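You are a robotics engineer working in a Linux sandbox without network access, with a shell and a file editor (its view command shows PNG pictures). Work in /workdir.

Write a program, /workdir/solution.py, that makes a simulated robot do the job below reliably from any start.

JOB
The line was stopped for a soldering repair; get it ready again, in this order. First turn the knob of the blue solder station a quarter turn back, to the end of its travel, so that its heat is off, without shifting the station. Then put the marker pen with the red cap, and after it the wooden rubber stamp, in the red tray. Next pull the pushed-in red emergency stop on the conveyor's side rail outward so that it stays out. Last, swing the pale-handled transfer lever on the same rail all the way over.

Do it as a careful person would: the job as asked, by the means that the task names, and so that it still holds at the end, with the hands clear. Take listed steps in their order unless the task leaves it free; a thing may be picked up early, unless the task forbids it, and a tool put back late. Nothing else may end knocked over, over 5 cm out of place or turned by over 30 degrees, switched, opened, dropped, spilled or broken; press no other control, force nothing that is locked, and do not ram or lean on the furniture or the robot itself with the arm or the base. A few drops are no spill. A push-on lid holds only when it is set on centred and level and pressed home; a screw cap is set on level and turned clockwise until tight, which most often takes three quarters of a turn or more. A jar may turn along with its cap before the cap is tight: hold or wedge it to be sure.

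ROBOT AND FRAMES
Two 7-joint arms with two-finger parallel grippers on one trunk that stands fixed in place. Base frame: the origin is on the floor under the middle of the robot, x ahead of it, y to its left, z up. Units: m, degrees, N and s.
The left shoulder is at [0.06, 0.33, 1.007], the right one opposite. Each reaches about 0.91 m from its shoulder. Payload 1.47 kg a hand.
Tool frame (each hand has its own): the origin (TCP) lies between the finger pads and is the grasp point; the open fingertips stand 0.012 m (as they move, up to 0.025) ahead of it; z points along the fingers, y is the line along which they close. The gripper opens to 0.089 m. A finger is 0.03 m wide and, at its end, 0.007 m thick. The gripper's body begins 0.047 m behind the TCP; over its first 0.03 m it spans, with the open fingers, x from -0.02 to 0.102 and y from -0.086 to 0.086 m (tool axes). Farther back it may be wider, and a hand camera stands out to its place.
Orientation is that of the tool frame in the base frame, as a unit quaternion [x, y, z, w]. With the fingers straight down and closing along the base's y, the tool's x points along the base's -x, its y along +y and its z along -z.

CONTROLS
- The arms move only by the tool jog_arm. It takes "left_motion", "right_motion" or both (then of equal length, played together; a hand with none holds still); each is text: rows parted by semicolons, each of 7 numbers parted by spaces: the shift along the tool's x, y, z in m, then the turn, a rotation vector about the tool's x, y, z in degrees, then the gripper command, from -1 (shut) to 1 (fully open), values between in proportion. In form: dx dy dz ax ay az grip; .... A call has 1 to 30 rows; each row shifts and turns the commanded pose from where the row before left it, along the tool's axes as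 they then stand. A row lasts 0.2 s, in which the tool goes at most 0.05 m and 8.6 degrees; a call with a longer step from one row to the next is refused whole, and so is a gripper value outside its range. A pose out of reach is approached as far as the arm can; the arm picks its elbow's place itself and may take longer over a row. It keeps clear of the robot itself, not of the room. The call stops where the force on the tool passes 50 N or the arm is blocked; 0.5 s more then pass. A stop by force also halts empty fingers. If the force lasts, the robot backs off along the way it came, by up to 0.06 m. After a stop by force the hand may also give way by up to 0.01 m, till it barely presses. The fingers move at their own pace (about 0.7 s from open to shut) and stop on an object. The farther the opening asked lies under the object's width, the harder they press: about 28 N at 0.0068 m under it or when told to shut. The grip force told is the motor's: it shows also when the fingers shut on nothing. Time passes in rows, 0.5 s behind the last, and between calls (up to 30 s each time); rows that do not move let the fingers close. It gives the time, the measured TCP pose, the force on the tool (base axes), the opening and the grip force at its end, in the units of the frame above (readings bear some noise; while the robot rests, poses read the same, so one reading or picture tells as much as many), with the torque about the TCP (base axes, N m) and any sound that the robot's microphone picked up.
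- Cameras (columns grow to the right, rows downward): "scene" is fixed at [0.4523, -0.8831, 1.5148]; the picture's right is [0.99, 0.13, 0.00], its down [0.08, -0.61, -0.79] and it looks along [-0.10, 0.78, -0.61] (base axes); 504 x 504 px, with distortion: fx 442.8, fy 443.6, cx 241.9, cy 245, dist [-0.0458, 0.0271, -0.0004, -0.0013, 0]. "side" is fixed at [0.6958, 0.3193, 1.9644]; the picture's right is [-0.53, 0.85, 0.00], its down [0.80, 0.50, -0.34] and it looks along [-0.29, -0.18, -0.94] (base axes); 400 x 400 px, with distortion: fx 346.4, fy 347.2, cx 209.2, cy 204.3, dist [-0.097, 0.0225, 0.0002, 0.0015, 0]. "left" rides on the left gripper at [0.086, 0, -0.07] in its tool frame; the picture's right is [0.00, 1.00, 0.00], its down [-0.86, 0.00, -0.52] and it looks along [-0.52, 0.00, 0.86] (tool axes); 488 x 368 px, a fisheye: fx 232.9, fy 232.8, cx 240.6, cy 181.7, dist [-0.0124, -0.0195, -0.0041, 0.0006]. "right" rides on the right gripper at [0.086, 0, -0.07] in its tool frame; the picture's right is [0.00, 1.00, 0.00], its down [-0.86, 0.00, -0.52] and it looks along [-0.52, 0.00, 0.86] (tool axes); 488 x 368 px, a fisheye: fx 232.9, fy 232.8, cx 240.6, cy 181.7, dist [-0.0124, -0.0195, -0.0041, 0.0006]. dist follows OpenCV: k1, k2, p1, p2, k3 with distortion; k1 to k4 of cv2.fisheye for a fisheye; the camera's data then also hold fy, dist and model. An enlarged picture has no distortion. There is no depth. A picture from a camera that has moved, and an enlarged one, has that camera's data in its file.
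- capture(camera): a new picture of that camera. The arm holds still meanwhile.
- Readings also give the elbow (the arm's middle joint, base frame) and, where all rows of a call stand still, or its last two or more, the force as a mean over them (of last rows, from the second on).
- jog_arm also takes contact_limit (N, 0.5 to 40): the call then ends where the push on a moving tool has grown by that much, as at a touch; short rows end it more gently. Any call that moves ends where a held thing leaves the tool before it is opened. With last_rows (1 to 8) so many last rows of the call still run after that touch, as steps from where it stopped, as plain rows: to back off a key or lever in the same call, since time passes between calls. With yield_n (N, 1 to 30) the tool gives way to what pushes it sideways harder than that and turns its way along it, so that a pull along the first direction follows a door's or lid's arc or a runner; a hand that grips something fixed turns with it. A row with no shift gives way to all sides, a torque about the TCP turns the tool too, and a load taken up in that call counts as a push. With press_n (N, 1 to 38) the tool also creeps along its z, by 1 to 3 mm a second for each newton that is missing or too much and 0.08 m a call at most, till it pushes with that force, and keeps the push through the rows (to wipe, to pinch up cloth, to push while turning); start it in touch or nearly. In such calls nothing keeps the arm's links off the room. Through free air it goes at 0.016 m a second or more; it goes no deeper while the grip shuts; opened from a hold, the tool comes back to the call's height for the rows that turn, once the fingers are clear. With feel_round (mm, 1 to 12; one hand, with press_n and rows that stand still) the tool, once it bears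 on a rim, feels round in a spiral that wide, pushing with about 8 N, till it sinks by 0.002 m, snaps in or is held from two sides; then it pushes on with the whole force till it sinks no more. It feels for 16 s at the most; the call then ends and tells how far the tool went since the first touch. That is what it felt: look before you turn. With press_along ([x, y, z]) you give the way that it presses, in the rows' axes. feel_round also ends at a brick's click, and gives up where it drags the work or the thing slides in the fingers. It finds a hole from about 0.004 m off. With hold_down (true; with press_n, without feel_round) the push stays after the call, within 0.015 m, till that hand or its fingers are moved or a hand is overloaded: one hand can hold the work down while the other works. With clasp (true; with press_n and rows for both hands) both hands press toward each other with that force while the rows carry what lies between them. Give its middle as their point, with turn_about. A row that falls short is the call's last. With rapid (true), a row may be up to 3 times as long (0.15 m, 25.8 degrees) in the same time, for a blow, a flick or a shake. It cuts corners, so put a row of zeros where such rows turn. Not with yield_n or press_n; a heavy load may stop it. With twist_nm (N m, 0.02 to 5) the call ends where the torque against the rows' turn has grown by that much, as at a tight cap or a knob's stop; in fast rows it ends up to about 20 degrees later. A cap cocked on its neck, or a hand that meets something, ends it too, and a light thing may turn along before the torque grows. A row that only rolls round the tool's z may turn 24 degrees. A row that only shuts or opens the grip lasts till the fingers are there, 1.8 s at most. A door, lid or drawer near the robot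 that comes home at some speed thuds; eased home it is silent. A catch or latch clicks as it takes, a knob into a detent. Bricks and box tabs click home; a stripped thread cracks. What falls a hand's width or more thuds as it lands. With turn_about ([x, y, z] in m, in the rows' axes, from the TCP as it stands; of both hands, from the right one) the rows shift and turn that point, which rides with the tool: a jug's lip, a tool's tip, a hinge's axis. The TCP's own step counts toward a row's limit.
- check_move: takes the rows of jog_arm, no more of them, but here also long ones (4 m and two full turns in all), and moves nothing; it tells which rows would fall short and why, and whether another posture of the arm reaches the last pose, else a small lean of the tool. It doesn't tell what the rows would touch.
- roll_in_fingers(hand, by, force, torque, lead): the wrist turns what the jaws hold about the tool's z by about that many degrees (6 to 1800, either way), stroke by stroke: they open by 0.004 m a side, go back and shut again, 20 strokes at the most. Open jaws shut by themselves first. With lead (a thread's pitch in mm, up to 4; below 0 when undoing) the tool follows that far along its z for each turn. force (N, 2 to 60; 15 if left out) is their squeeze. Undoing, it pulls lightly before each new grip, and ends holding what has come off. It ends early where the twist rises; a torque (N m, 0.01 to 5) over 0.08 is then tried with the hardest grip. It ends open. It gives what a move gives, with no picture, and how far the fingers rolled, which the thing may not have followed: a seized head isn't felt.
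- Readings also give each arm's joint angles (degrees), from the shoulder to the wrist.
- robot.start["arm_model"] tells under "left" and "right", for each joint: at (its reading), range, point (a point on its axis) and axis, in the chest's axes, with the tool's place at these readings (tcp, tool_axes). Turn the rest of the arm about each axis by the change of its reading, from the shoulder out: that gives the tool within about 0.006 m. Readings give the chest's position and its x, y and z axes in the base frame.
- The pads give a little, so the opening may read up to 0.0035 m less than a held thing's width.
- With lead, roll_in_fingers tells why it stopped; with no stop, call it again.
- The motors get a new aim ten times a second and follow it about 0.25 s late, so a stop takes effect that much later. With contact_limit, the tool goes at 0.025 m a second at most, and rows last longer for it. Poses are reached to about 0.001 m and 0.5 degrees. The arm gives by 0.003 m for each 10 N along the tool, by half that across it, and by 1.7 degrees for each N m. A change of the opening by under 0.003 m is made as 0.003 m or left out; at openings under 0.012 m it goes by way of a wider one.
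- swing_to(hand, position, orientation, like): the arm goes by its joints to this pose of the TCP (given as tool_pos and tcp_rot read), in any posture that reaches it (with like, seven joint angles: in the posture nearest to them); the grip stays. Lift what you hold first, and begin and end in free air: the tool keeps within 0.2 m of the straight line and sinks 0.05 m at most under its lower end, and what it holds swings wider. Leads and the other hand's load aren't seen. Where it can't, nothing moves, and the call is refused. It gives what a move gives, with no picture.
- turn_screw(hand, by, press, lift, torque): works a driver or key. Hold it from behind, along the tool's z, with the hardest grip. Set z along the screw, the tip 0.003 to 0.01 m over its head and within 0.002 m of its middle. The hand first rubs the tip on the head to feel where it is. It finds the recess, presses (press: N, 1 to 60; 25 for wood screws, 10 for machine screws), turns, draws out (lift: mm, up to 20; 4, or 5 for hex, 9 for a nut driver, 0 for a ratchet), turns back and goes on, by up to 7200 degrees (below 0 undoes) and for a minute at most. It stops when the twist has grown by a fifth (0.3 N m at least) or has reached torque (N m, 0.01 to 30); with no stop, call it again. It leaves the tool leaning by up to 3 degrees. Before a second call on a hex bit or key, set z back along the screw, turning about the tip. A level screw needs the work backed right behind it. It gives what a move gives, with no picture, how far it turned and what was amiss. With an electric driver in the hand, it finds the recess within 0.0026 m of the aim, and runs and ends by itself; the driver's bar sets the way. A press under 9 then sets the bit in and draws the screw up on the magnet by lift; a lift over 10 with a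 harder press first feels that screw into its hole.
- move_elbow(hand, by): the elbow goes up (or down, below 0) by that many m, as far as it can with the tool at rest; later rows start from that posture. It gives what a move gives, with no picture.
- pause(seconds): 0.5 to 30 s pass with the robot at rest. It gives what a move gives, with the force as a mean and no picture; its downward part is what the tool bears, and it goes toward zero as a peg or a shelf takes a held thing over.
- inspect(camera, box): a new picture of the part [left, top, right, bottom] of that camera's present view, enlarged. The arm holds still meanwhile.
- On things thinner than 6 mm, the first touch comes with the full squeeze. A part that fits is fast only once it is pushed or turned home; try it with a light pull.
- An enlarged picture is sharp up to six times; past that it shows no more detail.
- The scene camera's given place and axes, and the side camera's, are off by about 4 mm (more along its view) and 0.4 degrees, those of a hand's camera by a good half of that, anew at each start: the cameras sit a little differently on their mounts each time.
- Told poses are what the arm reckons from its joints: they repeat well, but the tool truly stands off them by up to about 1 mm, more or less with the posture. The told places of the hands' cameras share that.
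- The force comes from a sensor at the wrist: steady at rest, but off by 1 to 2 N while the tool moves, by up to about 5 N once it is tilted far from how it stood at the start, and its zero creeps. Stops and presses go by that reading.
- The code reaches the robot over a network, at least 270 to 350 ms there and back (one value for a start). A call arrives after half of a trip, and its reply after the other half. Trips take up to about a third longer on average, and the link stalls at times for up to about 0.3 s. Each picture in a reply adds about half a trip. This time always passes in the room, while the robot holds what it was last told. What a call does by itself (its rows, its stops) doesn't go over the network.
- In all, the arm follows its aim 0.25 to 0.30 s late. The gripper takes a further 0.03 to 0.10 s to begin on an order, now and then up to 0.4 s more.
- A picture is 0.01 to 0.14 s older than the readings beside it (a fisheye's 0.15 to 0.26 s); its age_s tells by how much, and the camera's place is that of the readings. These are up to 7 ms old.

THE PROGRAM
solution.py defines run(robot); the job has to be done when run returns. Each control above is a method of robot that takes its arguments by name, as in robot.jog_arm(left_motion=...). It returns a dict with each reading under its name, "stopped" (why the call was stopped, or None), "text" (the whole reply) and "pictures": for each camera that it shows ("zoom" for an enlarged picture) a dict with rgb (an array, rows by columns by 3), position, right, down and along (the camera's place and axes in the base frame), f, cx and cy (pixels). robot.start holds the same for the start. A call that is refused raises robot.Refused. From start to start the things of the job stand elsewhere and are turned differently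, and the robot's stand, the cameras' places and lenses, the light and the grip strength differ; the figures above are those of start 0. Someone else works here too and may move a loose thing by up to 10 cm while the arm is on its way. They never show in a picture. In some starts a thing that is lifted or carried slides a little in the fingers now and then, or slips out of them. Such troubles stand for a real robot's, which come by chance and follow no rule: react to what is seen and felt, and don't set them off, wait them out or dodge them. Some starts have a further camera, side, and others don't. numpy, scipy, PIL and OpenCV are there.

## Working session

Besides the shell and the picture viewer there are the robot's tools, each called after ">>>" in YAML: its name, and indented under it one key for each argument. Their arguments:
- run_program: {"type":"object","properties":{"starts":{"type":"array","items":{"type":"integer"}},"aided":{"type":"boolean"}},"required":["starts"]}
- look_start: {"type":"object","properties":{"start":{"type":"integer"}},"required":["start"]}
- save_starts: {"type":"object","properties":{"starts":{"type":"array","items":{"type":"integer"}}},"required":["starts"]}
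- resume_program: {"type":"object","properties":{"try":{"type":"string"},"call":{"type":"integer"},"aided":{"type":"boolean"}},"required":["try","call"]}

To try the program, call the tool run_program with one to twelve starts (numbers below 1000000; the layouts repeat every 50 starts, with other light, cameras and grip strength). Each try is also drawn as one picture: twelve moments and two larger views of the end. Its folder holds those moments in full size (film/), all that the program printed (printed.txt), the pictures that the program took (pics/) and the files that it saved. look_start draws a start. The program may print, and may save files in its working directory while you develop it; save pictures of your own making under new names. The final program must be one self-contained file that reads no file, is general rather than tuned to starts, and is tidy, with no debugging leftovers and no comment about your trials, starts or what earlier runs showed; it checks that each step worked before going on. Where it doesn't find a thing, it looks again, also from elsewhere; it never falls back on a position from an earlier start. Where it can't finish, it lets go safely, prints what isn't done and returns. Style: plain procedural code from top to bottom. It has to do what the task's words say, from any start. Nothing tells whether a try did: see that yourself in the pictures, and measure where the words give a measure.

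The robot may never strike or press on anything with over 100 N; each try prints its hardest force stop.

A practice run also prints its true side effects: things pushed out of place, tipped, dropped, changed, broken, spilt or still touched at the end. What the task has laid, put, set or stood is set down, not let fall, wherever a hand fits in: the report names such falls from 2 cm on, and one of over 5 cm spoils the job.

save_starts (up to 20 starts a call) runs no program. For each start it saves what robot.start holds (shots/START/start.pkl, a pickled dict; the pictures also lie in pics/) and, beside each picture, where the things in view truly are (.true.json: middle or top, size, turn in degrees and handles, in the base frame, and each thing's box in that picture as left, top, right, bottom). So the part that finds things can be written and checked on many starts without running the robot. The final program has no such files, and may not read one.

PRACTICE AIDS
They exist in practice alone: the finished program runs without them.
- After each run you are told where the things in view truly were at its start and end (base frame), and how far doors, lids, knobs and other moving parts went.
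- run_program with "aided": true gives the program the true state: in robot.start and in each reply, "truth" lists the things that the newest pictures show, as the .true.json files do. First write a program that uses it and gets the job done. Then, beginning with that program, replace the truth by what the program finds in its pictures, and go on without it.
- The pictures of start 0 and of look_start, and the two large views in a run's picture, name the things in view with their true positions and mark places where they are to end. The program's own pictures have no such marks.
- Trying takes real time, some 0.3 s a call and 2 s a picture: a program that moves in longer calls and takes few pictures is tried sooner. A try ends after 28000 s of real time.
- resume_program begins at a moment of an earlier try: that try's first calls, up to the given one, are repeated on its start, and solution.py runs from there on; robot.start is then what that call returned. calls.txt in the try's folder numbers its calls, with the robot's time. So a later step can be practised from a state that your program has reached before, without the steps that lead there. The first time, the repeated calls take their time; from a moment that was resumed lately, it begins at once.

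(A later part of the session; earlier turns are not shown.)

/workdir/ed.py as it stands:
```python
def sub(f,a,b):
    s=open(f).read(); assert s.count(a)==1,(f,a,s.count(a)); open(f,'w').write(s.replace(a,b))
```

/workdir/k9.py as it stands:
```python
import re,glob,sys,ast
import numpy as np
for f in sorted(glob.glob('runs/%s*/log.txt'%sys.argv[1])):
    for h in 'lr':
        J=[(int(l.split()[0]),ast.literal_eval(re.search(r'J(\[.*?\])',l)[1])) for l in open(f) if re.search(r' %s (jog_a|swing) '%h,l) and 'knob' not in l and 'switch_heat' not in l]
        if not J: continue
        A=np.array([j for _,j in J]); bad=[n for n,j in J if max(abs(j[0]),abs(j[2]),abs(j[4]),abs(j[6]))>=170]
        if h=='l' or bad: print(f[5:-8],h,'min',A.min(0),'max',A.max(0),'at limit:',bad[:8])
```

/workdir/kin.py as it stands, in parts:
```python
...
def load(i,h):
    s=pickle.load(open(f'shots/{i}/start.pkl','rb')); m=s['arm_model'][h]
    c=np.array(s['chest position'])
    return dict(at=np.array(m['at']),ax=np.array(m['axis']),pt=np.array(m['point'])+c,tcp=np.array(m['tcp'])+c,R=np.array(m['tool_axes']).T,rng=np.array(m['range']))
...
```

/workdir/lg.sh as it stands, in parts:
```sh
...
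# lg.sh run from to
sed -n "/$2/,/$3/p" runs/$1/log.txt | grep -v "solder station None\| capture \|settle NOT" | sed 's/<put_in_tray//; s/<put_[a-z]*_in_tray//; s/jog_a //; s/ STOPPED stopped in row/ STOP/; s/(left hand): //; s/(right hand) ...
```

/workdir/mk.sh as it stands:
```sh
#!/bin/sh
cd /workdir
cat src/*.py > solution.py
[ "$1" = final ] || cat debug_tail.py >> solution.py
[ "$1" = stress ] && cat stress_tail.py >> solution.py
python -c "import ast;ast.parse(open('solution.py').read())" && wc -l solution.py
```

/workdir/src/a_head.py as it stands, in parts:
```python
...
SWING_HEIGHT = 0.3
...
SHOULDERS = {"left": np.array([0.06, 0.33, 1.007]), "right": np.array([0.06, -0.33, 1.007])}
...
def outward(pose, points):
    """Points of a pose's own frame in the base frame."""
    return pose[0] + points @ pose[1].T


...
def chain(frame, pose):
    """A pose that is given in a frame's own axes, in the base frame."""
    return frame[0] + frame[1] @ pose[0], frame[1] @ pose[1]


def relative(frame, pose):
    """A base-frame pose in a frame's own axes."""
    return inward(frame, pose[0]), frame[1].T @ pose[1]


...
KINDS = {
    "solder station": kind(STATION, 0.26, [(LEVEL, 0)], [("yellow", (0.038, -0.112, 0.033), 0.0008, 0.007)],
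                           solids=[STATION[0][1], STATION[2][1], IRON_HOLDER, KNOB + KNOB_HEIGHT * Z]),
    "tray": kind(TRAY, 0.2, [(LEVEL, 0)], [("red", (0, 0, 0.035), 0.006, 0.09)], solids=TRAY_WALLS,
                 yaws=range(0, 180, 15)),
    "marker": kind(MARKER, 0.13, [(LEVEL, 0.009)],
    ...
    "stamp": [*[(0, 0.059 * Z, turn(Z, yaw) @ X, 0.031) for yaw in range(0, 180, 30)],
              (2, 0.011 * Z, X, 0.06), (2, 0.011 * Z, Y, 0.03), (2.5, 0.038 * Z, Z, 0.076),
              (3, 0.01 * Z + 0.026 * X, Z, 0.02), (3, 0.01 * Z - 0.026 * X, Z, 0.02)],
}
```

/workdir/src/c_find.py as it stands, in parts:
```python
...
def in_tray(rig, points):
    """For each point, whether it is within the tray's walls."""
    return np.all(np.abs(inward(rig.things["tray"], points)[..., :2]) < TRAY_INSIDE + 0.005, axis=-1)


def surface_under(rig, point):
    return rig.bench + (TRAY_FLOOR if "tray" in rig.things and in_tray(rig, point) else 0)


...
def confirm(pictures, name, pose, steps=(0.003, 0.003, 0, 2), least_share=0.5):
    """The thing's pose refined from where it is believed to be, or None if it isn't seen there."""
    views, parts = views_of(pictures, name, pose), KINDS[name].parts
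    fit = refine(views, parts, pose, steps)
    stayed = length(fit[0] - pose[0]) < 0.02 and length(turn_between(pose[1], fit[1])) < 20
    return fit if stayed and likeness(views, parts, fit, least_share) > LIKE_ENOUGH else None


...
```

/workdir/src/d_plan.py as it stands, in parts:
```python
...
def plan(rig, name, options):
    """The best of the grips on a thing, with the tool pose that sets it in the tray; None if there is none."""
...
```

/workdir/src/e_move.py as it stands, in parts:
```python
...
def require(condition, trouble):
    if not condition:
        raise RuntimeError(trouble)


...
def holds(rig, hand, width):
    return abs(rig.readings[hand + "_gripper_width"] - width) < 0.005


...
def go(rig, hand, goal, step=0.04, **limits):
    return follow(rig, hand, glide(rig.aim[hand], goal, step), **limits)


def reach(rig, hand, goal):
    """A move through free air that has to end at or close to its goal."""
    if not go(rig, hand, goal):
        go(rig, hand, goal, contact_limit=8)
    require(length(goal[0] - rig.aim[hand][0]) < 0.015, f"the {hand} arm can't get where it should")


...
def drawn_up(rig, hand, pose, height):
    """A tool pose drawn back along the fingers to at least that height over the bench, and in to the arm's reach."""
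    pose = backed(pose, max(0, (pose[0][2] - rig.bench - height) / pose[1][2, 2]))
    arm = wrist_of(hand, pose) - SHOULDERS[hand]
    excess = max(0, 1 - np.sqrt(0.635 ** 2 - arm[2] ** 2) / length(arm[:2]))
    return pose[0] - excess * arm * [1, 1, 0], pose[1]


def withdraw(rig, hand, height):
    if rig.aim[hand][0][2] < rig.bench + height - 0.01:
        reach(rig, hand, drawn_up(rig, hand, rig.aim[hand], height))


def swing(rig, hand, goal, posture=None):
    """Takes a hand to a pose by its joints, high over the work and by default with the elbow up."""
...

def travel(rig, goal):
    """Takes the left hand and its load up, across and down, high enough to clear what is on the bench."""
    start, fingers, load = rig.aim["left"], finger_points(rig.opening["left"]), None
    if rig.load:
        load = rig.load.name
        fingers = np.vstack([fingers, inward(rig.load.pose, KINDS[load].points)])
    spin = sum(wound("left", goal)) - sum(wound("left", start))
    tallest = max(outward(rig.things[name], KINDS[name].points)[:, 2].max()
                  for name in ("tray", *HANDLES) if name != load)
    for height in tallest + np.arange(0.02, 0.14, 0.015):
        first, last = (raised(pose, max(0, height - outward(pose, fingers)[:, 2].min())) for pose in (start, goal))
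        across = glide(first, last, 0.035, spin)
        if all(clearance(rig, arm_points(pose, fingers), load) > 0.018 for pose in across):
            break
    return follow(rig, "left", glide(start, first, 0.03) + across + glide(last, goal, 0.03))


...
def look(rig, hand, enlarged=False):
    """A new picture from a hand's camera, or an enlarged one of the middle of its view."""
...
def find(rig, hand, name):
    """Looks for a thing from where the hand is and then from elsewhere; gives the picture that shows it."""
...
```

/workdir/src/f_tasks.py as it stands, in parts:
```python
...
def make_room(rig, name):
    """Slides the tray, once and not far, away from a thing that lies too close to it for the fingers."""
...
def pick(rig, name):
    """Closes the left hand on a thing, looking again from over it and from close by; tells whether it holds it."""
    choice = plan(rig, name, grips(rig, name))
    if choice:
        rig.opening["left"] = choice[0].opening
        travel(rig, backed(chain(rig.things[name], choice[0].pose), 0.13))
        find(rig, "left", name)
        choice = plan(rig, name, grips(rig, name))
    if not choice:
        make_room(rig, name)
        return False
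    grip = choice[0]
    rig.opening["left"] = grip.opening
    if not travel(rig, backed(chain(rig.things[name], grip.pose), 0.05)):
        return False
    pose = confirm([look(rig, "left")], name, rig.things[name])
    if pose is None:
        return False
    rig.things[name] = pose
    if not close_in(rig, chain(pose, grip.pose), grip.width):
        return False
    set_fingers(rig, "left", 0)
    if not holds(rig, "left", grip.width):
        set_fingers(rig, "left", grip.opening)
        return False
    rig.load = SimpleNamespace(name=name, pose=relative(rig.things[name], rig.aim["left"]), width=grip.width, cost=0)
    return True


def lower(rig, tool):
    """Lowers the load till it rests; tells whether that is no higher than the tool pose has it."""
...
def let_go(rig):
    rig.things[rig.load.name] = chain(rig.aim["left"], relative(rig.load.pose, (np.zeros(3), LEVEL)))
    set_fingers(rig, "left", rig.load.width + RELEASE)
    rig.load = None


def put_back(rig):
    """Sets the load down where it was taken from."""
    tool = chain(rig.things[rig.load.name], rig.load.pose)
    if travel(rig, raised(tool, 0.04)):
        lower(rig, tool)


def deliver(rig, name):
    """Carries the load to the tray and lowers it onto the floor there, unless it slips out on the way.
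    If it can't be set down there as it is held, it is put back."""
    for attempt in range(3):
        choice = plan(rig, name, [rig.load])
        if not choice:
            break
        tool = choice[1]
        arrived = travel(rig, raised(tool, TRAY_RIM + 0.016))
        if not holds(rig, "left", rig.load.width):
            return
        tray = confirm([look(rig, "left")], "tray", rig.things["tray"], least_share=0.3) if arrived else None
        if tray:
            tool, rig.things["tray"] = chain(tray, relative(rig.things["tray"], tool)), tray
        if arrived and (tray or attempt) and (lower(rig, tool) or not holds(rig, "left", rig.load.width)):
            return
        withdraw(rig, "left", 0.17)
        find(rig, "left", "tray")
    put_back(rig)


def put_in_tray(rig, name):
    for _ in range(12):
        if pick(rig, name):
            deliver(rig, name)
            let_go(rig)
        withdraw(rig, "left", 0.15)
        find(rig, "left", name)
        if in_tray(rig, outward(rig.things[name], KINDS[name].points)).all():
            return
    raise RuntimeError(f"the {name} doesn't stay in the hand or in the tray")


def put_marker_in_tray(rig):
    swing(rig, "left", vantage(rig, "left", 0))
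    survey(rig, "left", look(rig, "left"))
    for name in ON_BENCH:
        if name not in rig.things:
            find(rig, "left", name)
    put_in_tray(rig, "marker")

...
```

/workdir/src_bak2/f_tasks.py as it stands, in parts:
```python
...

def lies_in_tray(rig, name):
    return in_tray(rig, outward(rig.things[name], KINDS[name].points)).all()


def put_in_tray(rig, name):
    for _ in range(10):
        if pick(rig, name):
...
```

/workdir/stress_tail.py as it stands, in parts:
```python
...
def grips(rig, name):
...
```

```bash
cd /workdir && python k9.py 01 | cut -c1-150 && grep -E " l (jog_a|swing)" runs/012_start15/log.txt | sed 's/<put_in_tray//; s/<put_[a-z]*_in_tray//; s/jog_a //; s/TRUTH.*//; s/STOPPED.*/STOP/; s/F\[[^]]*\]//' | head -70 | cut -c1-170
```

```text
010_start10 l min [ -23  -31 -111   70  -15    2 -147] max [ 63  54  34 142  33  96 111] at limit: []
010_start11 l min [ -45  -26 -108   68  -50   29  -18] max [ 40  53  57 135  32  95 112] at limit: []
010_start12 l min [-152  -62 -137   66   -8    9 -148] max [ 61  23 148 146  61 101 103] at limit: []
010_start19 l min [ -23  -26 -129   68  -40    8 -108] max [ 60  54  34 138  48  98 109] at limit: []
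010_start5 l min [ -29  -26  -64   61  -34   34 -154] max [ 39  54  57 136  24  91 130] at limit: []
010_start50 l min [-24 -25 -79  63   1  -2 -96] max [ 17  57  34 158  89  92 118] at limit: []
010_start51 l min [-98 -28 -78  62 -38   2 -36] max [ 16  61 125 152  31  92 118] at limit: []
010_start52 l min [-107  -50  -23   60   -1   -2 -114] max [ 34  59  43 172  99  92 116] at limit: []
010_start53 l min [-176  -30   90   94   47  108   98] max [-175  -30   90   94   47  108   98] at limit: [21, 22, 23]
010_start54 l min [-23 -26 -99  47 -30  30 -18] max [ 34  50  60 147  24  96 118] at limit: []
010_start54 r min [-34 -47 -46  99 -22  45  55] max [ 32  15  43 173  10  99 171] at limit: [74, 75]
010_start56 l min [ -46  -57 -137   65  -64   -1  -18] max [ 62  62  62 172  39 101 103] at limit: []
010_start57 l min [ -34  -37 -136   67  -28  -29  -98] max [ 61  32  60 165  60 100 103] at limit: []
011_start0 l min [-35 -26 -11  56 -74  -2 -96] max [ 24  52  53 158  86  67  97] at limit: []
011_start1 l min [ -44  -28   -7   52  -39   16 -152] max [ 35  60  73 152  24  86  37] at limit: []
011_start2 l min [ -23  -50  -79   57    0  -11 -115] max [107  70  34 174  87  88 102] at limit: []
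011_start3 l min [-46 -26 -24  75 -58 -12 -74] max [ 39  47  50 153  64  80 121] at limit: []
011_start4 l min [-34 -26 -24  53 -74  10 -18] max [ 38  43  51 147  24  94 104] at limit: []
011_start6 l min [-23 -51 -25  69 -42  -2 -17] max [ 46  56  34 174  24  78  69] at limit: []
011_start7 l min [-49 -26 -23  71 -32  30 -25] max [ 38  50  72 144  24  86  31] at limit: []
011_start8 l min [-124  -25  -24   57  -46   12 -153] max [ 40  63 109 137  24  94  92] at limit: []
012_start0 l min [-143  -32  -18   62   -9  -25 -110] max [ 24  58 148 166  88  66  26] at limit: []
012_start11 l min [-24 -26 -24  46 -85  20 -40] max [ 52  53  46 136  24  91 122] at limit: []
012_start13 l min [ -93  -34  -23   57 -115   12  -40] max [ 38  64  99 166  24  78 128] at limit: []
012_start15 l min [ -23  -73 -137   50   -5  -96 -129] max [176  54  34 161 103  82   0] at limit: [42, 43, 44, 56, 57, 58, 60, 62]
012_start2 l min [ -36  -51  -80   30  -43  -63 -177] max [107  73  82 174 125  60  47] at limit: [41, 42]
012_start3 l min [ -23  -26 -105   46   -2   -6 -128] max [123  80  34 147 118 103  83] at limit: []
012_start5 l min [ -57  -26  -24   53  -82   23 -154] max [ 62  56  81 137  24  96 137] at limit: []
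012_start6 l min [-23 -50 -24  68 -15  -2 -18] max [ 39  55  34 174  24  78  24] at limit: []
012_start7 l min [ -24  -26  -25   85  -54    3 -116] max [ 50  35  37 144  86  90 128] at limit: []
012_start9 l min [ -24  -26  -20   67  -34   24 -107] max [ 38  43  34 142  45  92  94] at limit: []
  2 t  8.5 l swing r1 swing p[0.5232, 0.2057, 1.0644]  w0.0888 J[-23, -26, 34, 133, 24, 40, -17] 
  5 t 11.7 l swing r1 swing<find p[0.5232, 0.2055, 1.0648]  w0.0888 J[-23, -26, 34, 133, 24, 40, -17]
  7 t 14.6 l swing r1 swing<find p[0.4428, 0.0081, 1.0644]  w0.0888 J[38, -8, 2, 114, 0, 59, 0]
  9 t 20.2 l r14 travel<pick p[0.3688, 0.1807, 0.9211]  w0.0404 J[37, -22, -10, 146, -5, 56, -54]
 11 t 24.1 l r6 travel<pick p[0.368, 0.1792, 0.8413]  w0.0404 J[37, -12, -11, 153, -4, 39, -55]
 13 t 29.0 l r18 close_in<pick p[0.3683, 0.1811, 0.7889]  w0.0404 J[37, -3, -11, 155, -2, 28, -57] STOP
 14 t 30.1 l r1 close_in<pick p[0.3682, 0.1812, 0.7923]  w0.0404 J[37, -4, -11, 155, -2, 29, -57]
 15 t 31.5 l r2 set_fingers<pick p[0.3682, 0.1812, 0.7922]  w0.0168 J[37, -4, -11, 155, -2, 29, -57] 
 16 t 37.2 l r23 travel<deliver p[0.7236, 0.1812, 0.862]  w0.0168 J[22, 51, -17, 61, 14, 70, -13] 
 18 t 39.2 l r3 reach<withdraw<deliver p[0.724, 0.1809, 0.9343]  w0.0164 J[20, 50, -17, 50, 13, 82, -11] 
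 20 t 42.7 l r9 travel<deliver p[0.7115, 0.144, 0.862]  w0.0164 J[22, 49, -11, 62, 9, 69, -35] 
 22 t 47.2 l r15 lower<deliver p[0.7118, 0.1448, 0.8041]  w0.0164 J[23, 53, -12, 66, 12, 62, -36] 
 23 t 49.6 l r8 lower<deliver p[0.7119, 0.1452, 0.7963]  w0.0164 J[23, 54, -12, 66, 12, 62, -36] STOP
 24 t 51.1 l r2 set_fingers<let_go p[0.7119, 0.1452, 0.7963]  w0.0296 J[23, 54, -12, 66, 12, 62, -36] 
 25 t 53.0 l r5 reach<withdraw p[0.7122, 0.1454, 0.9153]  w0.0296 J[22, 48, -12, 56, 10, 77, -35]
 27 t 58.7 l r17 travel<pick p[0.3862, 0.1194, 0.9005]  w0.0536 J[36, -23, -6, 161, 56, 22, -86]
 29 t 63.3 l r7 travel<pick p[0.4057, 0.0764, 0.8355]  w0.0536 J[44, -2, -8, 150, 89, 17, -115]
 31 t 68.3 l r19 close_in<pick p[0.417, 0.0504, 0.7916]  w0.0536 J[45, 10, -7, 142, 103, 19, -129] STOP
 32 t 69.4 l r1 close_in<pick p[0.4168, 0.0504, 0.7958]  w0.0536 J[45, 9, -7, 142, 102, 19, -127]
 33 t 71.1 l r2 set_fingers<pick p[0.4169, 0.0504, 0.7959]  w0.0320 J[45, 9, -7, 142, 102, 19, -128] 
 34 t 74.9 l r13 travel<deliver p[0.5181, 0.0987, 0.8661]  w0.0428 J[46, 9, -8, 137, 78, -5, -69] 
 35 t 76.2 l r2 set_fingers<let_go p[0.5181, 0.0983, 0.8666]  w0.0428 J[46, 9, -8, 137, 78, -6, -69] 
 36 t 78.7 l r3 reach<withdraw p[0.4868, 0.1152, 0.9149]  w0.0428 J[25, -8, 3, 153, 5, 0, -5]
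 38 t 82.5 l r5 travel<pick p[0.4461, 0.1342, 0.9004]  w0.0540 J[49, -16, -21, 161, 17, -2, -26]
 40 t 87.0 l r7 travel<pick p[0.4843, 0.1063, 0.835]  w0.0540 J[153, -13, -122, 153, 24, -17, -33]
 42 t 92.0 l r19 close_in<pick p[0.508, 0.0891, 0.7916]  w0.0540 J[171, -26, -137, 145, 30, -24, -41] STOP
 43 t 93.1 l r1 close_in<pick p[0.5081, 0.0895, 0.7965]  w0.0540 J[170, -25, -137, 145, 30, -23, -41]
 44 t 94.8 l r2 set_fingers<pick p[0.5082, 0.0894, 0.7966]  w0.0320 J[170, -25, -137, 145, 30, -23, -41] 
 45 t 98.9 l r10 travel<deliver p[0.5672, 0.1194, 0.8666]  w0.0428 J[158, -46, -107, 118, 84, -53, -86] 
 46 t100.2 l r2 set_fingers<let_go p[0.5671, 0.1192, 0.8666]  w0.0428 J[158, -46, -107, 118, 84, -53, -86]
 47 t101.7 l r3 reach<withdraw p[0.5323, 0.1258, 0.9151]  w0.0428 J[150, -39, -96, 123, 92, -54, -89]
 49 t105.6 l r6 travel<pick p[0.4487, 0.1246, 0.9001]  w0.0540 J[137, -36, -81, 142, 89, -52, -79]
 51 t109.7 l r7 travel<pick p[0.4925, 0.1085, 0.8352]  w0.0540 J[156, -41, -105, 137, 74, -51, -69]
 53 t114.9 l r19 close_in<pick p[0.521, 0.1026, 0.7915]  w0.0540 J[161, -48, -114, 133, 64, -50, -69] STOP
 54 t116.0 l r1 close_in<pick p[0.5209, 0.1023, 0.7963]  w0.0540 J[160, -47, -114, 133, 65, -50, -69]
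 55 t118.2 l r2 set_fingers<pick p[0.521, 0.1024, 0.7963]  w0.0320 J[161, -47, -114, 133, 65, -50, -69] 
 56 t121.8 l r12 travel<deliver p[0.6395, 0.1589, 0.8667]  w0.0428 J[175, -61, -116, 83, 86, -76, -77] 
 57 t123.1 l r2 set_fingers<let_go p[0.6394, 0.159, 0.8667]  w0.0428 J[175, -61, -116, 83, 86, -76, -77]
 58 t124.6 l r3 reach<withdraw p[0.6074, 0.1433, 0.9151]  w0.0428 J[174, -56, -111, 87, 90, -80, -76]
 60 t128.3 l r9 travel<pick p[0.5831, 0.1269, 0.9399]  w0.0548 J[175, -67, -94, 71, 92, -95, -85]
 62 t131.2 l r7 travel<pick p[0.5834, 0.1293, 0.9266]  w0.0548 J[175, -70, -93, 67, 94, -95, -88]
 64 t133.9 l r6 travel<pick p[0.5829, 0.1298, 0.9289]  w0.0548 J[176, -70, -93, 66, 95, -95, -88]
 66 t136.7 l r4 travel<pick p[0.582, 0.129, 0.9172]  w0.0548 J[175, -71, -93, 66, 95, -94, -87]
 68 t139.6 l r4 travel<pick p[0.5794, 0.1285, 0.9204]  w0.0548 J[175, -70, -92, 66, 96, -95, -88]
 70 t142.6 l r5 travel<pick p[0.5795, 0.1278, 0.9167]  w0.0548 J[175, -71, -92, 65, 96, -95, -88]
 72 t145.5 l r4 travel<pick p[0.5778, 0.1279, 0.9199]  w0.0548 J[175, -71, -92, 65, 96, -95, -88]
 74 t148.4 l r4 travel<pick p[0.5778, 0.1274, 0.9112]  w0.0548 J[175, -72, -92, 65, 96, -95, -88]
 76 t151.3 l r5 travel<pick p[0.5781, 0.1282, 0.9136]  w0.0548 J[175, -72, -92, 65, 96, -95, -88]
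 78 t154.4 l r4 travel<pick p[0.578, 0.1273, 0.9065]  w0.0548 J[176, -72, -92, 64, 96, -95, -88]
 80 t157.5 l r5 travel<pick p[0.5753, 0.1268, 0.9127]  w0.0548 J[176, -72, -92, 64, 96, -95, -88]
 82 t160.4 l r4 travel<pick p[0.5765, 0.1259, 0.9047]  w0.0548 J[175, -72, -92, 65, 96, -95, -87]
 83 t162.3 l r1 reach<withdraw p[0.5742, 0.1256, 0.9153]  w0.0548 J[176, -72, -92, 64, 97, -96, -88]
 85 t166.0 l r5 travel<pick p[0.5735, 0.1262, 0.9153]  w0.0548 J[175, -72, -91, 65, 97, -96, -87]
 87 t169.1 l r4 travel<pick p[0.5755, 0.126, 0.8993]  w0.0548 J[175, -73, -92, 66, 96, -94, -86]
 88 t170.3 l r1 reach<withdraw p[0.5721, 0.1255, 0.9146]  w0.0548 J[175, -72, -91, 66, 97, -96, -87]
 90 t173.4 l r5 travel<pick p[0.572, 0.1253, 0.9147]  w0.0548 J[175, -72, -91, 66, 97, -96, -87]
 92 t176.3 l r4 travel<pick p[0.5735, 0.1252, 0.907]  w0.0548 J[175, -72, -92, 66, 96, -95, -87]
 94 t179.1 l r5 travel<pick p[0.5732, 0.1265, 0.9097]  w0.0548 J[175, -72, -91, 65, 97, -96, -88]
 96 t181.9 l r4 travel<pick p[0.574, 0.1259, 0.9037]  w0.0548 J[175, -73, -92, 65, 96, -95, -87]
 97 t183.0 l r1 reach<withdraw p[0.5724, 0.126, 0.9137]  w0.0548 J[175, -71, -93, 64, 99, -95, -88]
 99 t185.8 l r2 set_fingers<stand_down p[0.5723, 0.1258, 0.9147]  w0.0700 J[176, -71, -93, 64, 98, -95, -88]
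100 t186.8 l r2 reach<withdraw<stand_down p[0.57, 0.1257, 0.9227]  w0.0700 J[175, -70, -92, 65, 99, -95, -87]
101 t188.2 l r2 reach<withdraw<stand_down p[0.5675, 0.1255, 0.9328]  w0.0700 J[175, -68, -94, 65, 102, -95, -88]
```

```bash
cd /workdir && cp -r src src_bak3 && cat > e1.py <<'EOF'
from ed import sub
sub('src/a_head.py','''              (2, 0.011 * Z, X, 0.06), (2, 0.011 * Z, Y, 0.03), (2.5, 0.038 * Z, Z, 0.076),
              (3, 0.01 * Z + 0.026 * X, Z, 0.02), (3, 0.01 * Z - 0.026 * X, Z, 0.02)],''',
'''              (2, 0.011 * Z, X, 0.061), (2, 0.011 * Z, Y, 0.031), (2.5, 0.038 * Z, Z, 0.077),
              (3, 0.01 * Z + 0.026 * X, Z, 0.019), (3, 0.01 * Z - 0.026 * X, Z, 0.019)],''')
sub('src/e_move.py','''def withdraw(rig, hand, height):
    if rig.aim[hand][0][2] < rig.bench + height - 0.01:
        reach(rig, hand, drawn_up(rig, hand, rig.aim[hand], height))
''','''def withdraw(rig, hand, height):
    """Draws a hand up; where a joint's stop holds it back, also over to the side of its shoulder."""
    goal = drawn_up(rig, hand, rig.aim[hand], height)
    if rig.aim[hand][0][2] < goal[0][2] - 0.01 and not go(rig, hand, goal) and rig.aim[hand][0][2] < goal[0][2] - 0.01:
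        reach(rig, hand, (goal[0] + (SHOULDERS[hand] - goal[0]) * Y / 2, goal[1]))
''')
sub('src/e_move.py','''def travel(rig, goal):''','''def unwind(rig):
    """Lifts the left hand high and gives the arm, which may have wound itself up, its usual posture again."""
    swing(rig, "left", drawn_up(rig, "left", rig.aim["left"], SWING_HEIGHT))


def travel(rig, goal):''')
sub('src/c_find.py','''def surface_under(rig, point):''','''def lies_in_tray(rig, name):
    points = KINDS[name].points
    return in_tray(rig, outward(rig.things[name], (points.min(axis=0) + points.max(axis=0)) / 2))


def surface_under(rig, point):''')
sub('src/f_tasks.py','''    if not choice:
        make_room(rig, name)
        return False
''','''    if not choice:
        if not lies_in_tray(rig, name):
            make_room(rig, name)
        return False
''')
sub('src/f_tasks.py','''    """Carries the load to the tray and lowers it onto the floor there, unless it slips out on the way.
    If it can't be set down there as it is held, it is put back."""''','''    """Carries the load to the tray and lowers it; tells whether it rests there without having slipped out.
    If it can't be set down there as it is held, it is put back."""''')
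sub('src/f_tasks.py','''        if not holds(rig, "left", rig.load.width):
            return
        tray = confirm([look(rig, "left")], "tray", rig.things["tray"], least_share=0.3) if arrived else None
        if tray:
            tool, rig.things["tray"] = chain(tray, relative(rig.things["tray"], tool)), tray
        if arrived and (tray or attempt) and (lower(rig, tool) or not holds(rig, "left", rig.load.width)):
            return
        withdraw(rig, "left", 0.17)
        find(rig, "left", "tray")
    put_back(rig)


def put_in_tray(rig, name):
    for _ in range(12):
        if pick(rig, name):
            deliver(rig, name)
            let_go(rig)
        withdraw(rig, "left", 0.15)
        find(rig, "left", name)
        if in_tray(rig, outward(rig.things[name], KINDS[name].points)).all():
            return
    raise RuntimeError(f"the {name} doesn't stay in the hand or in the tray")
''','''        if not holds(rig, "left", rig.load.width):
            return False
        if not arrived:
            unwind(rig)
            continue
        tray = confirm([look(rig, "left")], "tray", rig.things["tray"], least_share=0.3)
        if tray:
            tool, rig.things["tray"] = chain(tray, relative(rig.things["tray"], tool)), tray
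        if ((tray or attempt) and lower(rig, tool)) or not holds(rig, "left", rig.load.width):
            return holds(rig, "left", rig.load.width)
        withdraw(rig, "left", 0.17)
        find(rig, "left", "tray")
    put_back(rig)
    return False


def put_in_tray(rig, name):
    """Sets a thing down in the tray; one that has tumbled in is taken up again if the hand can get at it."""
    for _ in range(12):
        set_down = False
        if pick(rig, name):
            set_down = deliver(rig, name)
            let_go(rig)
            withdraw(rig, "left", 0.15)
        else:
            unwind(rig)
        find(rig, "left", name)
        if lies_in_tray(rig, name) and (set_down or not plan(rig, name, grips(rig, name))):
            return
    require(lies_in_tray(rig, name), f"the {name} doesn't stay in the hand or in the tray")
''')
EOF
python e1.py && ./mk.sh
```

```text
1326 solution.py
```

>>> run_program:
  starts: [53,52,59,61,55,58,60,62,63,64,65,66]
  aided: true

```text
start 53: the program ran to its end; ended at 164 s after 77 calls; force stops 0; side effects: none; picture: runs/013_start53/film.png
truly, at the start (base frame, m): solder station heat knob middle [0.43, 0.578, 0.793], turned to 90.0 degrees (shut 0.0, open 270.0); marker pen middle [0.455, 0.273, 0.774], turned -157.0 degrees; red reject tray top [0.716, 0.492, 0.769], turned -19.0 degrees; rubber stamp middle [0.511, 0.114, 0.803], turned 138.0 degrees; emergency stop middle [0.3, -0.38, 0.774], slid to 0.012 (shut 0.0, open 0.012); transfer lever middle [0.288, -0.16, 0.822], turned to 0.0 degrees (shut 0.0, open 50.0); solder station middle [0.512, 0.53, 0.833], turned -90.0 degrees
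truly, at the end (base frame, m): solder station heat knob middle [0.43, 0.578, 0.793], turned to 0.0 degrees (shut 0.0, open 270.0); marker pen middle [0.713, 0.484, 0.778], turned -179.0 degrees; red reject tray top [0.716, 0.492, 0.769], turned -19.0 degrees; rubber stamp middle [0.677, 0.53, 0.807], turned 164.0 degrees; emergency stop middle [0.3, -0.38, 0.786], slid to 0.0 (shut 0.0, open 0.012); transfer lever middle [0.288, -0.066, 0.778], turned to 50.0 degrees (shut 0.0, open 50.0); solder station middle [0.512, 0.53, 0.833], turned -90.0 degrees; red reject tray middle [0.716, 0.492, 0.79], turned -19.0 degrees
truly, parts that move: solder station heat knob turns from 0 (shut) to 270 (open) degrees: 90 at the start, -0 to 90.1 on the way, 0 at the end; emergency stop slides from 0 (shut) to 12 (open) mm: 12 at the start, 0 to 12 on the way, 0 at the end; transfer lever turns from 0 (shut) to 50 (open) degrees: 0 at the start, 0 to 50 on the way, 50 at the end; fan impeller turns from 0 (shut) to 360 (open) degrees: -0 at the start, -0 to -0 on the way, -0 at the end

start 52: the program ran to its end; ended at 172 s after 77 calls; force stops 0; side effects: none; picture: runs/013_start52/film.png
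truly, at the start (base frame, m): solder station heat knob middle [0.43, 0.528, 0.793], turned to 90.0 degrees (shut 0.0, open 270.0); marker pen middle [0.368, 0.127, 0.774], turned 124.0 degrees; red reject tray top [0.853, 0.193, 0.769], turned -141.0 degrees; rubber stamp middle [0.496, 0.169, 0.803], turned 6.0 degrees; emergency stop middle [0.3, -0.43, 0.774], slid to 0.012 (shut 0.0, open 0.012); transfer lever middle [0.288, -0.21, 0.822], turned to 0.0 degrees (shut 0.0, open 50.0); solder station middle [0.512, 0.48, 0.833], turned -90.0 degrees
truly, at the end (base frame, m): solder station heat knob middle [0.43, 0.527, 0.793], turned to 0.0 degrees (shut 0.0, open 270.0); marker pen middle [0.845, 0.187, 0.778], turned 180.0 degrees; red reject tray top [0.853, 0.193, 0.769], turned -141.0 degrees; rubber stamp middle [0.831, 0.146, 0.807], turned 10.0 degrees; emergency stop middle [0.3, -0.43, 0.786], slid to 0.0 (shut 0.0, open 0.012); transfer lever middle [0.288, -0.116, 0.778], turned to 50.0 degrees (shut 0.0, open 50.0); solder station middle [0.512, 0.48, 0.833], turned -90.0 degrees; small axial fan middle [0.57, 0.87, 0.843], turned 110.0 degrees
truly, parts that move: solder station heat knob turns from 0 (shut) to 270 (open) degrees: 90 at the start, -0 to 90 on the way, 0 at the end; emergency stop slides from 0 (shut) to 12 (open) mm: 12 at the start, -0 to 12 on the way, 0 at the end; transfer lever turns from 0 (shut) to 50 (open) degrees: 0 at the start, 0 to 50 on the way, 50 at the end; fan impeller turns from 0 (shut) to 360 (open) degrees: -0 at the start, -0 to -0 on the way, -0 at the end

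start 59: the program ran to its end; ended at 164 s after 78 calls; force stops 0; side effects: none; picture: runs/013_start59/film.png
truly, at the start (base frame, m): solder station heat knob middle [0.43, 0.528, 0.793], turned to 90.0 degrees (shut 0.0, open 270.0); marker pen middle [0.449, 0.215, 0.774], turned -31.0 degrees; red reject tray top [0.668, 0.177, 0.769], turned -83.0 degrees; rubber stamp middle [0.496, 0.105, 0.803], turned 77.0 degrees; emergency stop middle [0.3, -0.43, 0.774], slid to 0.012 (shut 0.0, open 0.012); transfer lever middle [0.288, -0.21, 0.822], turned to 0.0 degrees (shut 0.0, open 50.0)
truly, at the end (base frame, m): solder station heat knob middle [0.43, 0.527, 0.793], turned to 0.0 degrees (shut 0.0, open 270.0); marker pen middle [0.669, 0.16, 0.778], turned -43.0 degrees; red reject tray top [0.668, 0.177, 0.769], turned -83.0 degrees; rubber stamp middle [0.675, 0.225, 0.807], turned 148.0 degrees; emergency stop middle [0.3, -0.43, 0.786], slid to 0.0 (shut 0.0, open 0.012); transfer lever middle [0.288, -0.116, 0.778], turned to 50.0 degrees (shut 0.0, open 50.0); solder station middle [0.512, 0.48, 0.833], turned -90.0 degrees; red reject tray middle [0.668, 0.177, 0.79], turned -83.0 degrees; small axial fan middle [0.57, 0.87, 0.843], turned 110.0 degrees
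truly, parts that move: solder station heat knob turns from 0 (shut) to 270 (open) degrees: 90 at the start, -0 to 90.2 on the way, 0 at the end; emergency stop slides from 0 (shut) to 12 (open) mm: 12 at the start, -0 to 12 on the way, 0 at the end; transfer lever turns from 0 (shut) to 50 (open) degrees: 0 at the start, 0 to 50 on the way, 50 at the end; fan impeller turns from 0 (shut) to 360 (open) degrees: -0 at the start, -0 to -0 on the way, -0 at the end

start 61: the program ran to its end; ended at 161 s after 78 calls; force stops 0; side effects: none; picture: runs/013_start61/film.png
truly, at the start (base frame, m): solder station heat knob middle [0.43, 0.528, 0.793], turned to 90.0 degrees (shut 0.0, open 270.0); marker pen middle [0.487, 0.239, 0.774], turned -141.0 degrees; red reject tray top [0.722, 0.326, 0.769], turned 35.0 degrees; rubber stamp middle [0.62, 0.167, 0.803], turned -6.0 degrees; emergency stop middle [0.3, -0.43, 0.774], slid to 0.012 (shut 0.0, open 0.012); transfer lever middle [0.288, -0.21, 0.822], turned to 0.0 degrees (shut 0.0, open 50.0); solder station middle [0.512, 0.48, 0.833], turned -90.0 degrees; red reject tray middle [0.722, 0.326, 0.79], turned 35.0 degrees
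truly, at the end (base frame, m): solder station heat knob middle [0.43, 0.528, 0.793], turned to 0.0 degrees (shut 0.0, open 270.0); marker pen middle [0.714, 0.336, 0.778], turned -125.0 degrees; red reject tray top [0.722, 0.326, 0.769], turned 35.0 degrees; rubber stamp middle [0.762, 0.327, 0.807], turned 71.0 degrees; emergency stop middle [0.3, -0.43, 0.786], slid to 0.0 (shut 0.0, open 0.012); transfer lever middle [0.288, -0.116, 0.778], turned to 50.0 degrees (shut 0.0, open 50.0); solder station middle [0.511, 0.48, 0.833], turned -90.0 degrees; red reject tray middle [0.722, 0.326, 0.79], turned 35.0 degrees; small axial fan middle [0.57, 0.87, 0.843], turned 110.0 degrees
truly, parts that move: solder station heat knob turns from 0 (shut) to 270 (open) degrees: 90 at the start, -0 to 90.2 on the way, 0 at the end; emergency stop slides from 0 (shut) to 12 (open) mm: 12 at the start, -0 to 12 on the way, 0 at the end; transfer lever turns from 0 (shut) to 50 (open) degrees: 0 at the start, 0 to 50 on the way, 50 at the end; fan impeller turns from 0 (shut) to 360 (open) degrees: -0 at the start, -0 to -0 on the way, -0 at the end

start 55: the program ran to its end; ended at 161 s after 77 calls; force stops 0; side effects: none; picture: runs/013_start55/film.png
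truly, at the start (base frame, m): solder station heat knob middle [0.38, 0.528, 0.793], turned to 90.0 degrees (shut 0.0, open 270.0); marker pen middle [0.46, 0.165, 0.774], turned -6.0 degrees; red reject tray top [0.668, 0.093, 0.769], turned 155.0 degrees; rubber stamp middle [0.5, 0.053, 0.803], turned 60.0 degrees; emergency stop middle [0.25, -0.43, 0.774], slid to 0.012 (shut 0.0, open 0.012); transfer lever middle [0.238, -0.21, 0.822], turned to 0.0 degrees (shut 0.0, open 50.0); red reject tray middle [0.668, 0.093, 0.79], turned 155.0 degrees
truly, at the end (base frame, m): solder station heat knob middle [0.38, 0.527, 0.793], turned to 0.0 degrees (shut 0.0, open 270.0); marker pen middle [0.663, 0.08, 0.778], turned -5.0 degrees; red reject tray top [0.668, 0.093, 0.769], turned 155.0 degrees; rubber stamp middle [0.635, 0.138, 0.807], turned 154.0 degrees; emergency stop middle [0.25, -0.43, 0.786], slid to 0.0001 (shut 0.0, open 0.012); transfer lever middle [0.238, -0.116, 0.778], turned to 50.0 degrees (shut 0.0, open 50.0); solder station middle [0.462, 0.48, 0.833], turned -90.0 degrees
truly, parts that move: solder station heat knob turns from 0 (shut) to 270 (open) degrees: 90 at the start, -0 to 90 on the way, 0 at the end; emergency stop slides from 0 (shut) to 12 (open) mm: 12 at the start, 0 to 12 on the way, 0.1 at the end; transfer lever turns from 0 (shut) to 50 (open) degrees: 0 at the start, 0 to 50 on the way, 50 at the end; fan impeller turns from 0 (shut) to 360 (open) degrees: -0 at the start, -0 to -0 on the way, -0 at the end

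start 58: the program ran to its end; ended at 169 s after 77 calls; force stops 0; side effects: none; picture: runs/013_start58/film.png
truly, at the start (base frame, m): solder station heat knob middle [0.38, 0.478, 0.793], turned to 90.0 degrees (shut 0.0, open 270.0); marker pen middle [0.373, 0.035, 0.774], turned 119.0 degrees; red reject tray top [0.682, 0.366, 0.769], turned 55.0 degrees; rubber stamp middle [0.591, 0.057, 0.803], turned -152.0 degrees; emergency stop middle [0.25, -0.48, 0.774], slid to 0.012 (shut 0.0, open 0.012); transfer lever middle [0.238, -0.26, 0.822], turned to 0.0 degrees (shut 0.0, open 50.0); solder station middle [0.462, 0.43, 0.833], turned -90.0 degrees; red reject tray middle [0.682, 0.366, 0.79], turned 55.0 degrees
truly, at the end (base frame, m): solder station heat knob middle [0.38, 0.476, 0.793], turned to 0.0 degrees (shut 0.0, open 270.0); marker pen middle [0.691, 0.38, 0.778], turned -165.0 degrees; red reject tray top [0.682, 0.366, 0.769], turned 55.0 degrees; rubber stamp middle [0.666, 0.318, 0.807], turned 176.0 degrees; emergency stop middle [0.25, -0.48, 0.786], slid to 0.0 (shut 0.0, open 0.012); transfer lever middle [0.238, -0.166, 0.778], turned to 50.0 degrees (shut 0.0, open 50.0); solder station middle [0.462, 0.43, 0.833], turned -90.0 degrees; red reject tray middle [0.682, 0.366, 0.79], turned 55.0 degrees; small axial fan middle [0.52, 0.82, 0.843], turned 110.0 degrees; fan impeller middle [0.52, 0.82, 0.811], turned to -0.0 degrees (shut 0.0, open 360.0)
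truly, parts that move: solder station heat knob turns from 0 (shut) to 270 (open) degrees: 90 at the start, -0 to 90 on the way, 0 at the end; emergency stop slides from 0 (shut) to 12 (open) mm: 12 at the start, 0 to 12 on the way, 0 at the end; transfer lever turns from 0 (shut) to 50 (open) degrees: 0 at the start, 0 to 50 on the way, 50 at the end; fan impeller turns from 0 (shut) to 360 (open) degrees: -0 at the start, -0 to -0 on the way, -0 at the end

start 60: the program ran to its end; ended at 175 s after 79 calls; force stops 0; side effects: none; picture: runs/013_start60/film.png
truly, at the start (base frame, m): solder station heat knob middle [0.431, 0.528, 0.793], turned to 90.0 degrees (shut 0.0, open 270.0); marker pen middle [0.416, 0.105, 0.774], turned -113.0 degrees; red reject tray top [0.623, 0.243, 0.769], turned -97.0 degrees; rubber stamp middle [0.767, 0.051, 0.803], turned -145.0 degrees; emergency stop middle [0.3, -0.43, 0.774], slid to 0.012 (shut 0.0, open 0.012); transfer lever middle [0.288, -0.21, 0.822], turned to 0.0 degrees (shut 0.0, open 50.0); red reject tray middle [0.623, 0.243, 0.79], turned -97.0 degrees; solder station middle [0.512, 0.48, 0.833], turned -90.0 degrees
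truly, at the end (base frame, m): solder station heat knob middle [0.43, 0.527, 0.793], turned to 0.0 degrees (shut 0.0, open 270.0); marker pen middle [0.633, 0.24, 0.778], turned -78.0 degrees; red reject tray top [0.623, 0.243, 0.769], turned -97.0 degrees; rubber stamp middle [0.594, 0.197, 0.807], turned -97.0 degrees; emergency stop middle [0.3, -0.43, 0.786], slid to 0.0 (shut 0.0, open 0.012); transfer lever middle [0.288, -0.117, 0.778], turned to 50.0 degrees (shut 0.0, open 50.0); solder station middle [0.512, 0.48, 0.833], turned -90.0 degrees; red reject tray middle [0.623, 0.243, 0.79], turned -97.0 degrees; small axial fan middle [0.57, 0.87, 0.843], turned 110.0 degrees
truly, parts that move: solder station heat knob turns from 0 (shut) to 270 (open) degrees: 90 at the start, -0 to 90 on the way, 0 at the end; emergency stop slides from 0 (shut) to 12 (open) mm: 12 at the start, -0 to 12 on the way, 0 at the end; transfer lever turns from 0 (shut) to 50 (open) degrees: 0 at the start, 0 to 50 on the way, 50 at the end; fan impeller turns from 0 (shut) to 360 (open) degrees: -0 at the start, -0 to -0 on the way, -0 at the end

start 62: the program ran to its end; ended at 178 s after 77 calls; force stops 0; side effects: none; picture: runs/013_start62/film.png
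truly, at the start (base frame, m): solder station heat knob middle [0.381, 0.478, 0.793], turned to 90.0 degrees (shut 0.0, open 270.0); marker pen middle [0.372, -0.028, 0.774], turned 155.0 degrees; red reject tray top [0.826, 0.248, 0.769], turned 133.0 degrees; rubber stamp middle [0.526, -0.015, 0.803], turned 38.0 degrees; emergency stop middle [0.25, -0.48, 0.774], slid to 0.012 (shut 0.0, open 0.012); transfer lever middle [0.238, -0.26, 0.822], turned to 0.0 degrees (shut 0.0, open 50.0)
truly, at the end (base frame, m): solder station heat knob middle [0.38, 0.477, 0.793], turned to 0.0 degrees (shut 0.0, open 270.0); marker pen middle [0.817, 0.258, 0.778], turned 173.0 degrees; red reject tray top [0.826, 0.248, 0.769], turned 132.0 degrees; rubber stamp middle [0.849, 0.202, 0.807], turned 23.0 degrees; emergency stop middle [0.25, -0.48, 0.786], slid to 0.0 (shut 0.0, open 0.012); transfer lever middle [0.238, -0.167, 0.778], turned to 50.0 degrees (shut 0.0, open 50.0); solder station middle [0.462, 0.43, 0.833], turned -90.0 degrees; small axial fan middle [0.52, 0.82, 0.843], turned 110.0 degrees; red reject tray middle [0.826, 0.248, 0.79], turned 132.0 degrees; fan impeller middle [0.52, 0.82, 0.811], turned to -0.0 degrees (shut 0.0, open 360.0)
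truly, parts that move: solder station heat knob turns from 0 (shut) to 270 (open) degrees: 90 at the start, -0 to 90 on the way, 0 at the end; emergency stop slides from 0 (shut) to 12 (open) mm: 12 at the start, -0 to 12 on the way, 0 at the end; transfer lever turns from 0 (shut) to 50 (open) degrees: 0 at the start, 0 to 50 on the way, 50 at the end; fan impeller turns from 0 (shut) to 360 (open) degrees: -0 at the start, -0 to -0 on the way, -0 at the end; capacitance meter power switch turns from 0 (shut) to 50 (open) degrees: -0 at the start, -0 to -0 on the way, -0 at the end

start 63: the program ran to its end; ended at 162 s after 77 calls; force stops 0; side effects: none; picture: runs/013_start63/film.png
truly, at the start (base frame, m): solder station heat knob middle [0.38, 0.528, 0.793], turned to 90.0 degrees (shut 0.0, open 270.0); marker pen middle [0.427, 0.27, 0.774], turned -7.0 degrees; red reject tray top [0.729, 0.378, 0.769], turned 166.0 degrees; rubber stamp middle [0.502, 0.177, 0.803], turned 93.0 degrees; emergency stop middle [0.25, -0.43, 0.774], slid to 0.012 (shut 0.0, open 0.012); transfer lever middle [0.238, -0.21, 0.822], turned to 0.0 degrees (shut 0.0, open 50.0); solder station middle [0.462, 0.48, 0.833], turned -90.0 degrees
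truly, at the end (base frame, m): solder station heat knob middle [0.38, 0.527, 0.793], turned to 0.0 degrees (shut 0.0, open 270.0); marker pen middle [0.733, 0.389, 0.778], turned 6.0 degrees; red reject tray top [0.729, 0.378, 0.769], turned 166.0 degrees; rubber stamp middle [0.72, 0.347, 0.807], turned 167.0 degrees; emergency stop middle [0.25, -0.43, 0.786], slid to 0.0001 (shut 0.0, open 0.012); transfer lever middle [0.238, -0.116, 0.778], turned to 50.0 degrees (shut 0.0, open 50.0); solder station middle [0.462, 0.48, 0.833], turned -90.0 degrees; red reject tray middle [0.729, 0.378, 0.79], turned 166.0 degrees
truly, parts that move: solder station heat knob turns from 0 (shut) to 270 (open) degrees: 90 at the start, -0 to 90.1 on the way, 0 at the end; emergency stop slides from 0 (shut) to 12 (open) mm: 12 at the start, -0 to 12 on the way, 0.1 at the end; transfer lever turns from 0 (shut) to 50 (open) degrees: 0 at the start, 0 to 50 on the way, 50 at the end; fan impeller turns from 0 (shut) to 360 (open) degrees: -0 at the start, -0 to -0 on the way, -0 at the end

start 64: the program ran to its end; ended at 220 s after 101 calls; force stops 0; side effects: none; picture: runs/013_start64/film.png
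truly, at the start (base frame, m): solder station heat knob middle [0.431, 0.578, 0.793], turned to 90.0 degrees (shut 0.0, open 270.0); marker pen middle [0.452, 0.208, 0.774], turned -112.0 degrees; red reject tray top [0.75, 0.325, 0.769], turned -81.0 degrees; rubber stamp middle [0.607, 0.112, 0.803], turned -136.0 degrees; emergency stop middle [0.3, -0.38, 0.774], slid to 0.012 (shut 0.0, open 0.012); transfer lever middle [0.288, -0.16, 0.822], turned to 0.0 degrees (shut 0.0, open 50.0); solder station middle [0.512, 0.53, 0.833], turned -90.0 degrees; red reject tray middle [0.75, 0.325, 0.79], turned -81.0 degrees
truly, at the end (base frame, m): solder station heat knob middle [0.43, 0.577, 0.793], turned to 0.0 degrees (shut 0.0, open 270.0); marker pen middle [0.789, 0.332, 0.779], turned -81.0 degrees; red reject tray top [0.75, 0.325, 0.769], turned -81.0 degrees; rubber stamp middle [0.722, 0.349, 0.807], turned -79.0 degrees; emergency stop middle [0.3, -0.38, 0.786], slid to 0.0 (shut 0.0, open 0.012); transfer lever middle [0.288, -0.067, 0.778], turned to 50.0 degrees (shut 0.0, open 50.0); solder station middle [0.512, 0.53, 0.833], turned -90.0 degrees; red reject tray middle [0.75, 0.325, 0.79], turned -81.0 degrees
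truly, parts that move: solder station heat knob turns from 0 (shut) to 270 (open) degrees: 90 at the start, -0 to 90.2 on the way, 0 at the end; emergency stop slides from 0 (shut) to 12 (open) mm: 12 at the start, -0 to 12 on the way, 0 at the end; transfer lever turns from 0 (shut) to 50 (open) degrees: 0 at the start, 0 to 50 on the way, 50 at the end; fan impeller turns from 0 (shut) to 360 (open) degrees: -0 at the start, -0 to -0 on the way, -0 at the end

start 65: the program ran to its end; ended at 311 s after 142 calls; force stops 0; side effects: transfer valve lever was not taken as far as it goes; picture: runs/013_start65/film.png
truly, at the start (base frame, m): solder station heat knob middle [0.43, 0.478, 0.793], turned to 90.0 degrees (shut 0.0, open 270.0); marker pen middle [0.368, 0.179, 0.774], turned -84.0 degrees; red reject tray top [0.723, 0.149, 0.769], turned 113.0 degrees; rubber stamp middle [0.422, 0.037, 0.803], turned -69.0 degrees; emergency stop middle [0.3, -0.48, 0.774], slid to 0.012 (shut 0.0, open 0.012); transfer lever middle [0.288, -0.26, 0.822], turned to 0.0 degrees (shut 0.0, open 50.0); solder station middle [0.512, 0.43, 0.833], turned -90.0 degrees; red reject tray middle [0.723, 0.149, 0.79], turned 113.0 degrees
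truly, at the end (base frame, m): solder station heat knob middle [0.43, 0.477, 0.793], turned to 0.0 degrees (shut 0.0, open 270.0); marker pen middle [0.733, 0.15, 0.778], turned -47.0 degrees; red reject tray top [0.723, 0.149, 0.769], turned 113.0 degrees; rubber stamp middle [0.401, -0.027, 0.788], turned 41.0 degrees; emergency stop middle [0.3, -0.48, 0.774], slid to 0.012 (shut 0.0, open 0.012); transfer lever middle [0.288, -0.26, 0.822], turned to 0.0 degrees (shut 0.0, open 50.0)
truly, parts that move: solder station heat knob turns from 0 (shut) to 270 (open) degrees: 90 at the start, -0 to 90.3 on the way, 0 at the end; emergency stop slides from 0 (shut) to 12 (open) mm: 12 at the start, 12 to 12 on the way, 12 at the end; transfer lever turns from 0 (shut) to 50 (open) degrees: 0 at the start, 0 to 0 on the way, 0 at the end; fan impeller turns from 0 (shut) to 360 (open) degrees: -0 at the start, -0 to -0 on the way, -0 at the end
Stopped: the stamp doesn't stay in the hand or in the tray. Not done: put the stamp in the tray; pull the emergency stop out; swing the lever over

start 66: the program ran to its end; ended at 156 s after 68 calls; force stops 0; side effects: qc stamp is still touched; transfer valve lever was not taken as far as it goes; picture: runs/013_start66/film.png
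truly, at the start (base frame, m): solder station heat knob middle [0.43, 0.528, 0.793], turned to 90.0 degrees (shut 0.0, open 270.0); marker pen middle [0.39, 0.304, 0.774], turned 91.0 degrees; red reject tray top [0.829, 0.207, 0.769], turned 169.0 degrees; rubber stamp middle [0.677, 0.039, 0.803], turned 157.0 degrees; emergency stop middle [0.3, -0.43, 0.774], slid to 0.012 (shut 0.0, open 0.012); transfer lever middle [0.288, -0.21, 0.822], turned to 0.0 degrees (shut 0.0, open 50.0); solder station middle [0.512, 0.48, 0.833], turned -90.0 degrees
truly, at the end (base frame, m): solder station heat knob middle [0.43, 0.527, 0.793], turned to 0.0 degrees (shut 0.0, open 270.0); marker pen middle [0.828, 0.195, 0.778], turned 150.0 degrees; red reject tray top [0.829, 0.207, 0.769], turned 169.0 degrees; rubber stamp middle [0.877, 0.231, 0.812], turned 79.0 degrees; emergency stop middle [0.3, -0.43, 0.774], slid to 0.012 (shut 0.0, open 0.012); transfer lever middle [0.288, -0.21, 0.822], turned to 0.0 degrees (shut 0.0, open 50.0); red reject tray middle [0.829, 0.207, 0.79], turned 169.0 degrees
truly, parts that move: solder station heat knob turns from 0 (shut) to 270 (open) degrees: 90 at the start, -0 to 90 on the way, 0 at the end; emergency stop slides from 0 (shut) to 12 (open) mm: 12 at the start, 12 to 12 on the way, 12 at the end; transfer lever turns from 0 (shut) to 50 (open) degrees: 0 at the start, 0 to 0 on the way, 0 at the end; fan impeller turns from 0 (shut) to 360 (open) degrees: -0 at the start, -0 to -0 on the way, -0 at the end
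Stopped: 1.022472 is not a number from -1 to 1. Not done: put the stamp in the tray; pull the emergency stop out; swing the lever over
The hands could not be drawn clear: 1.022472 is not a number from -1 to 1
```

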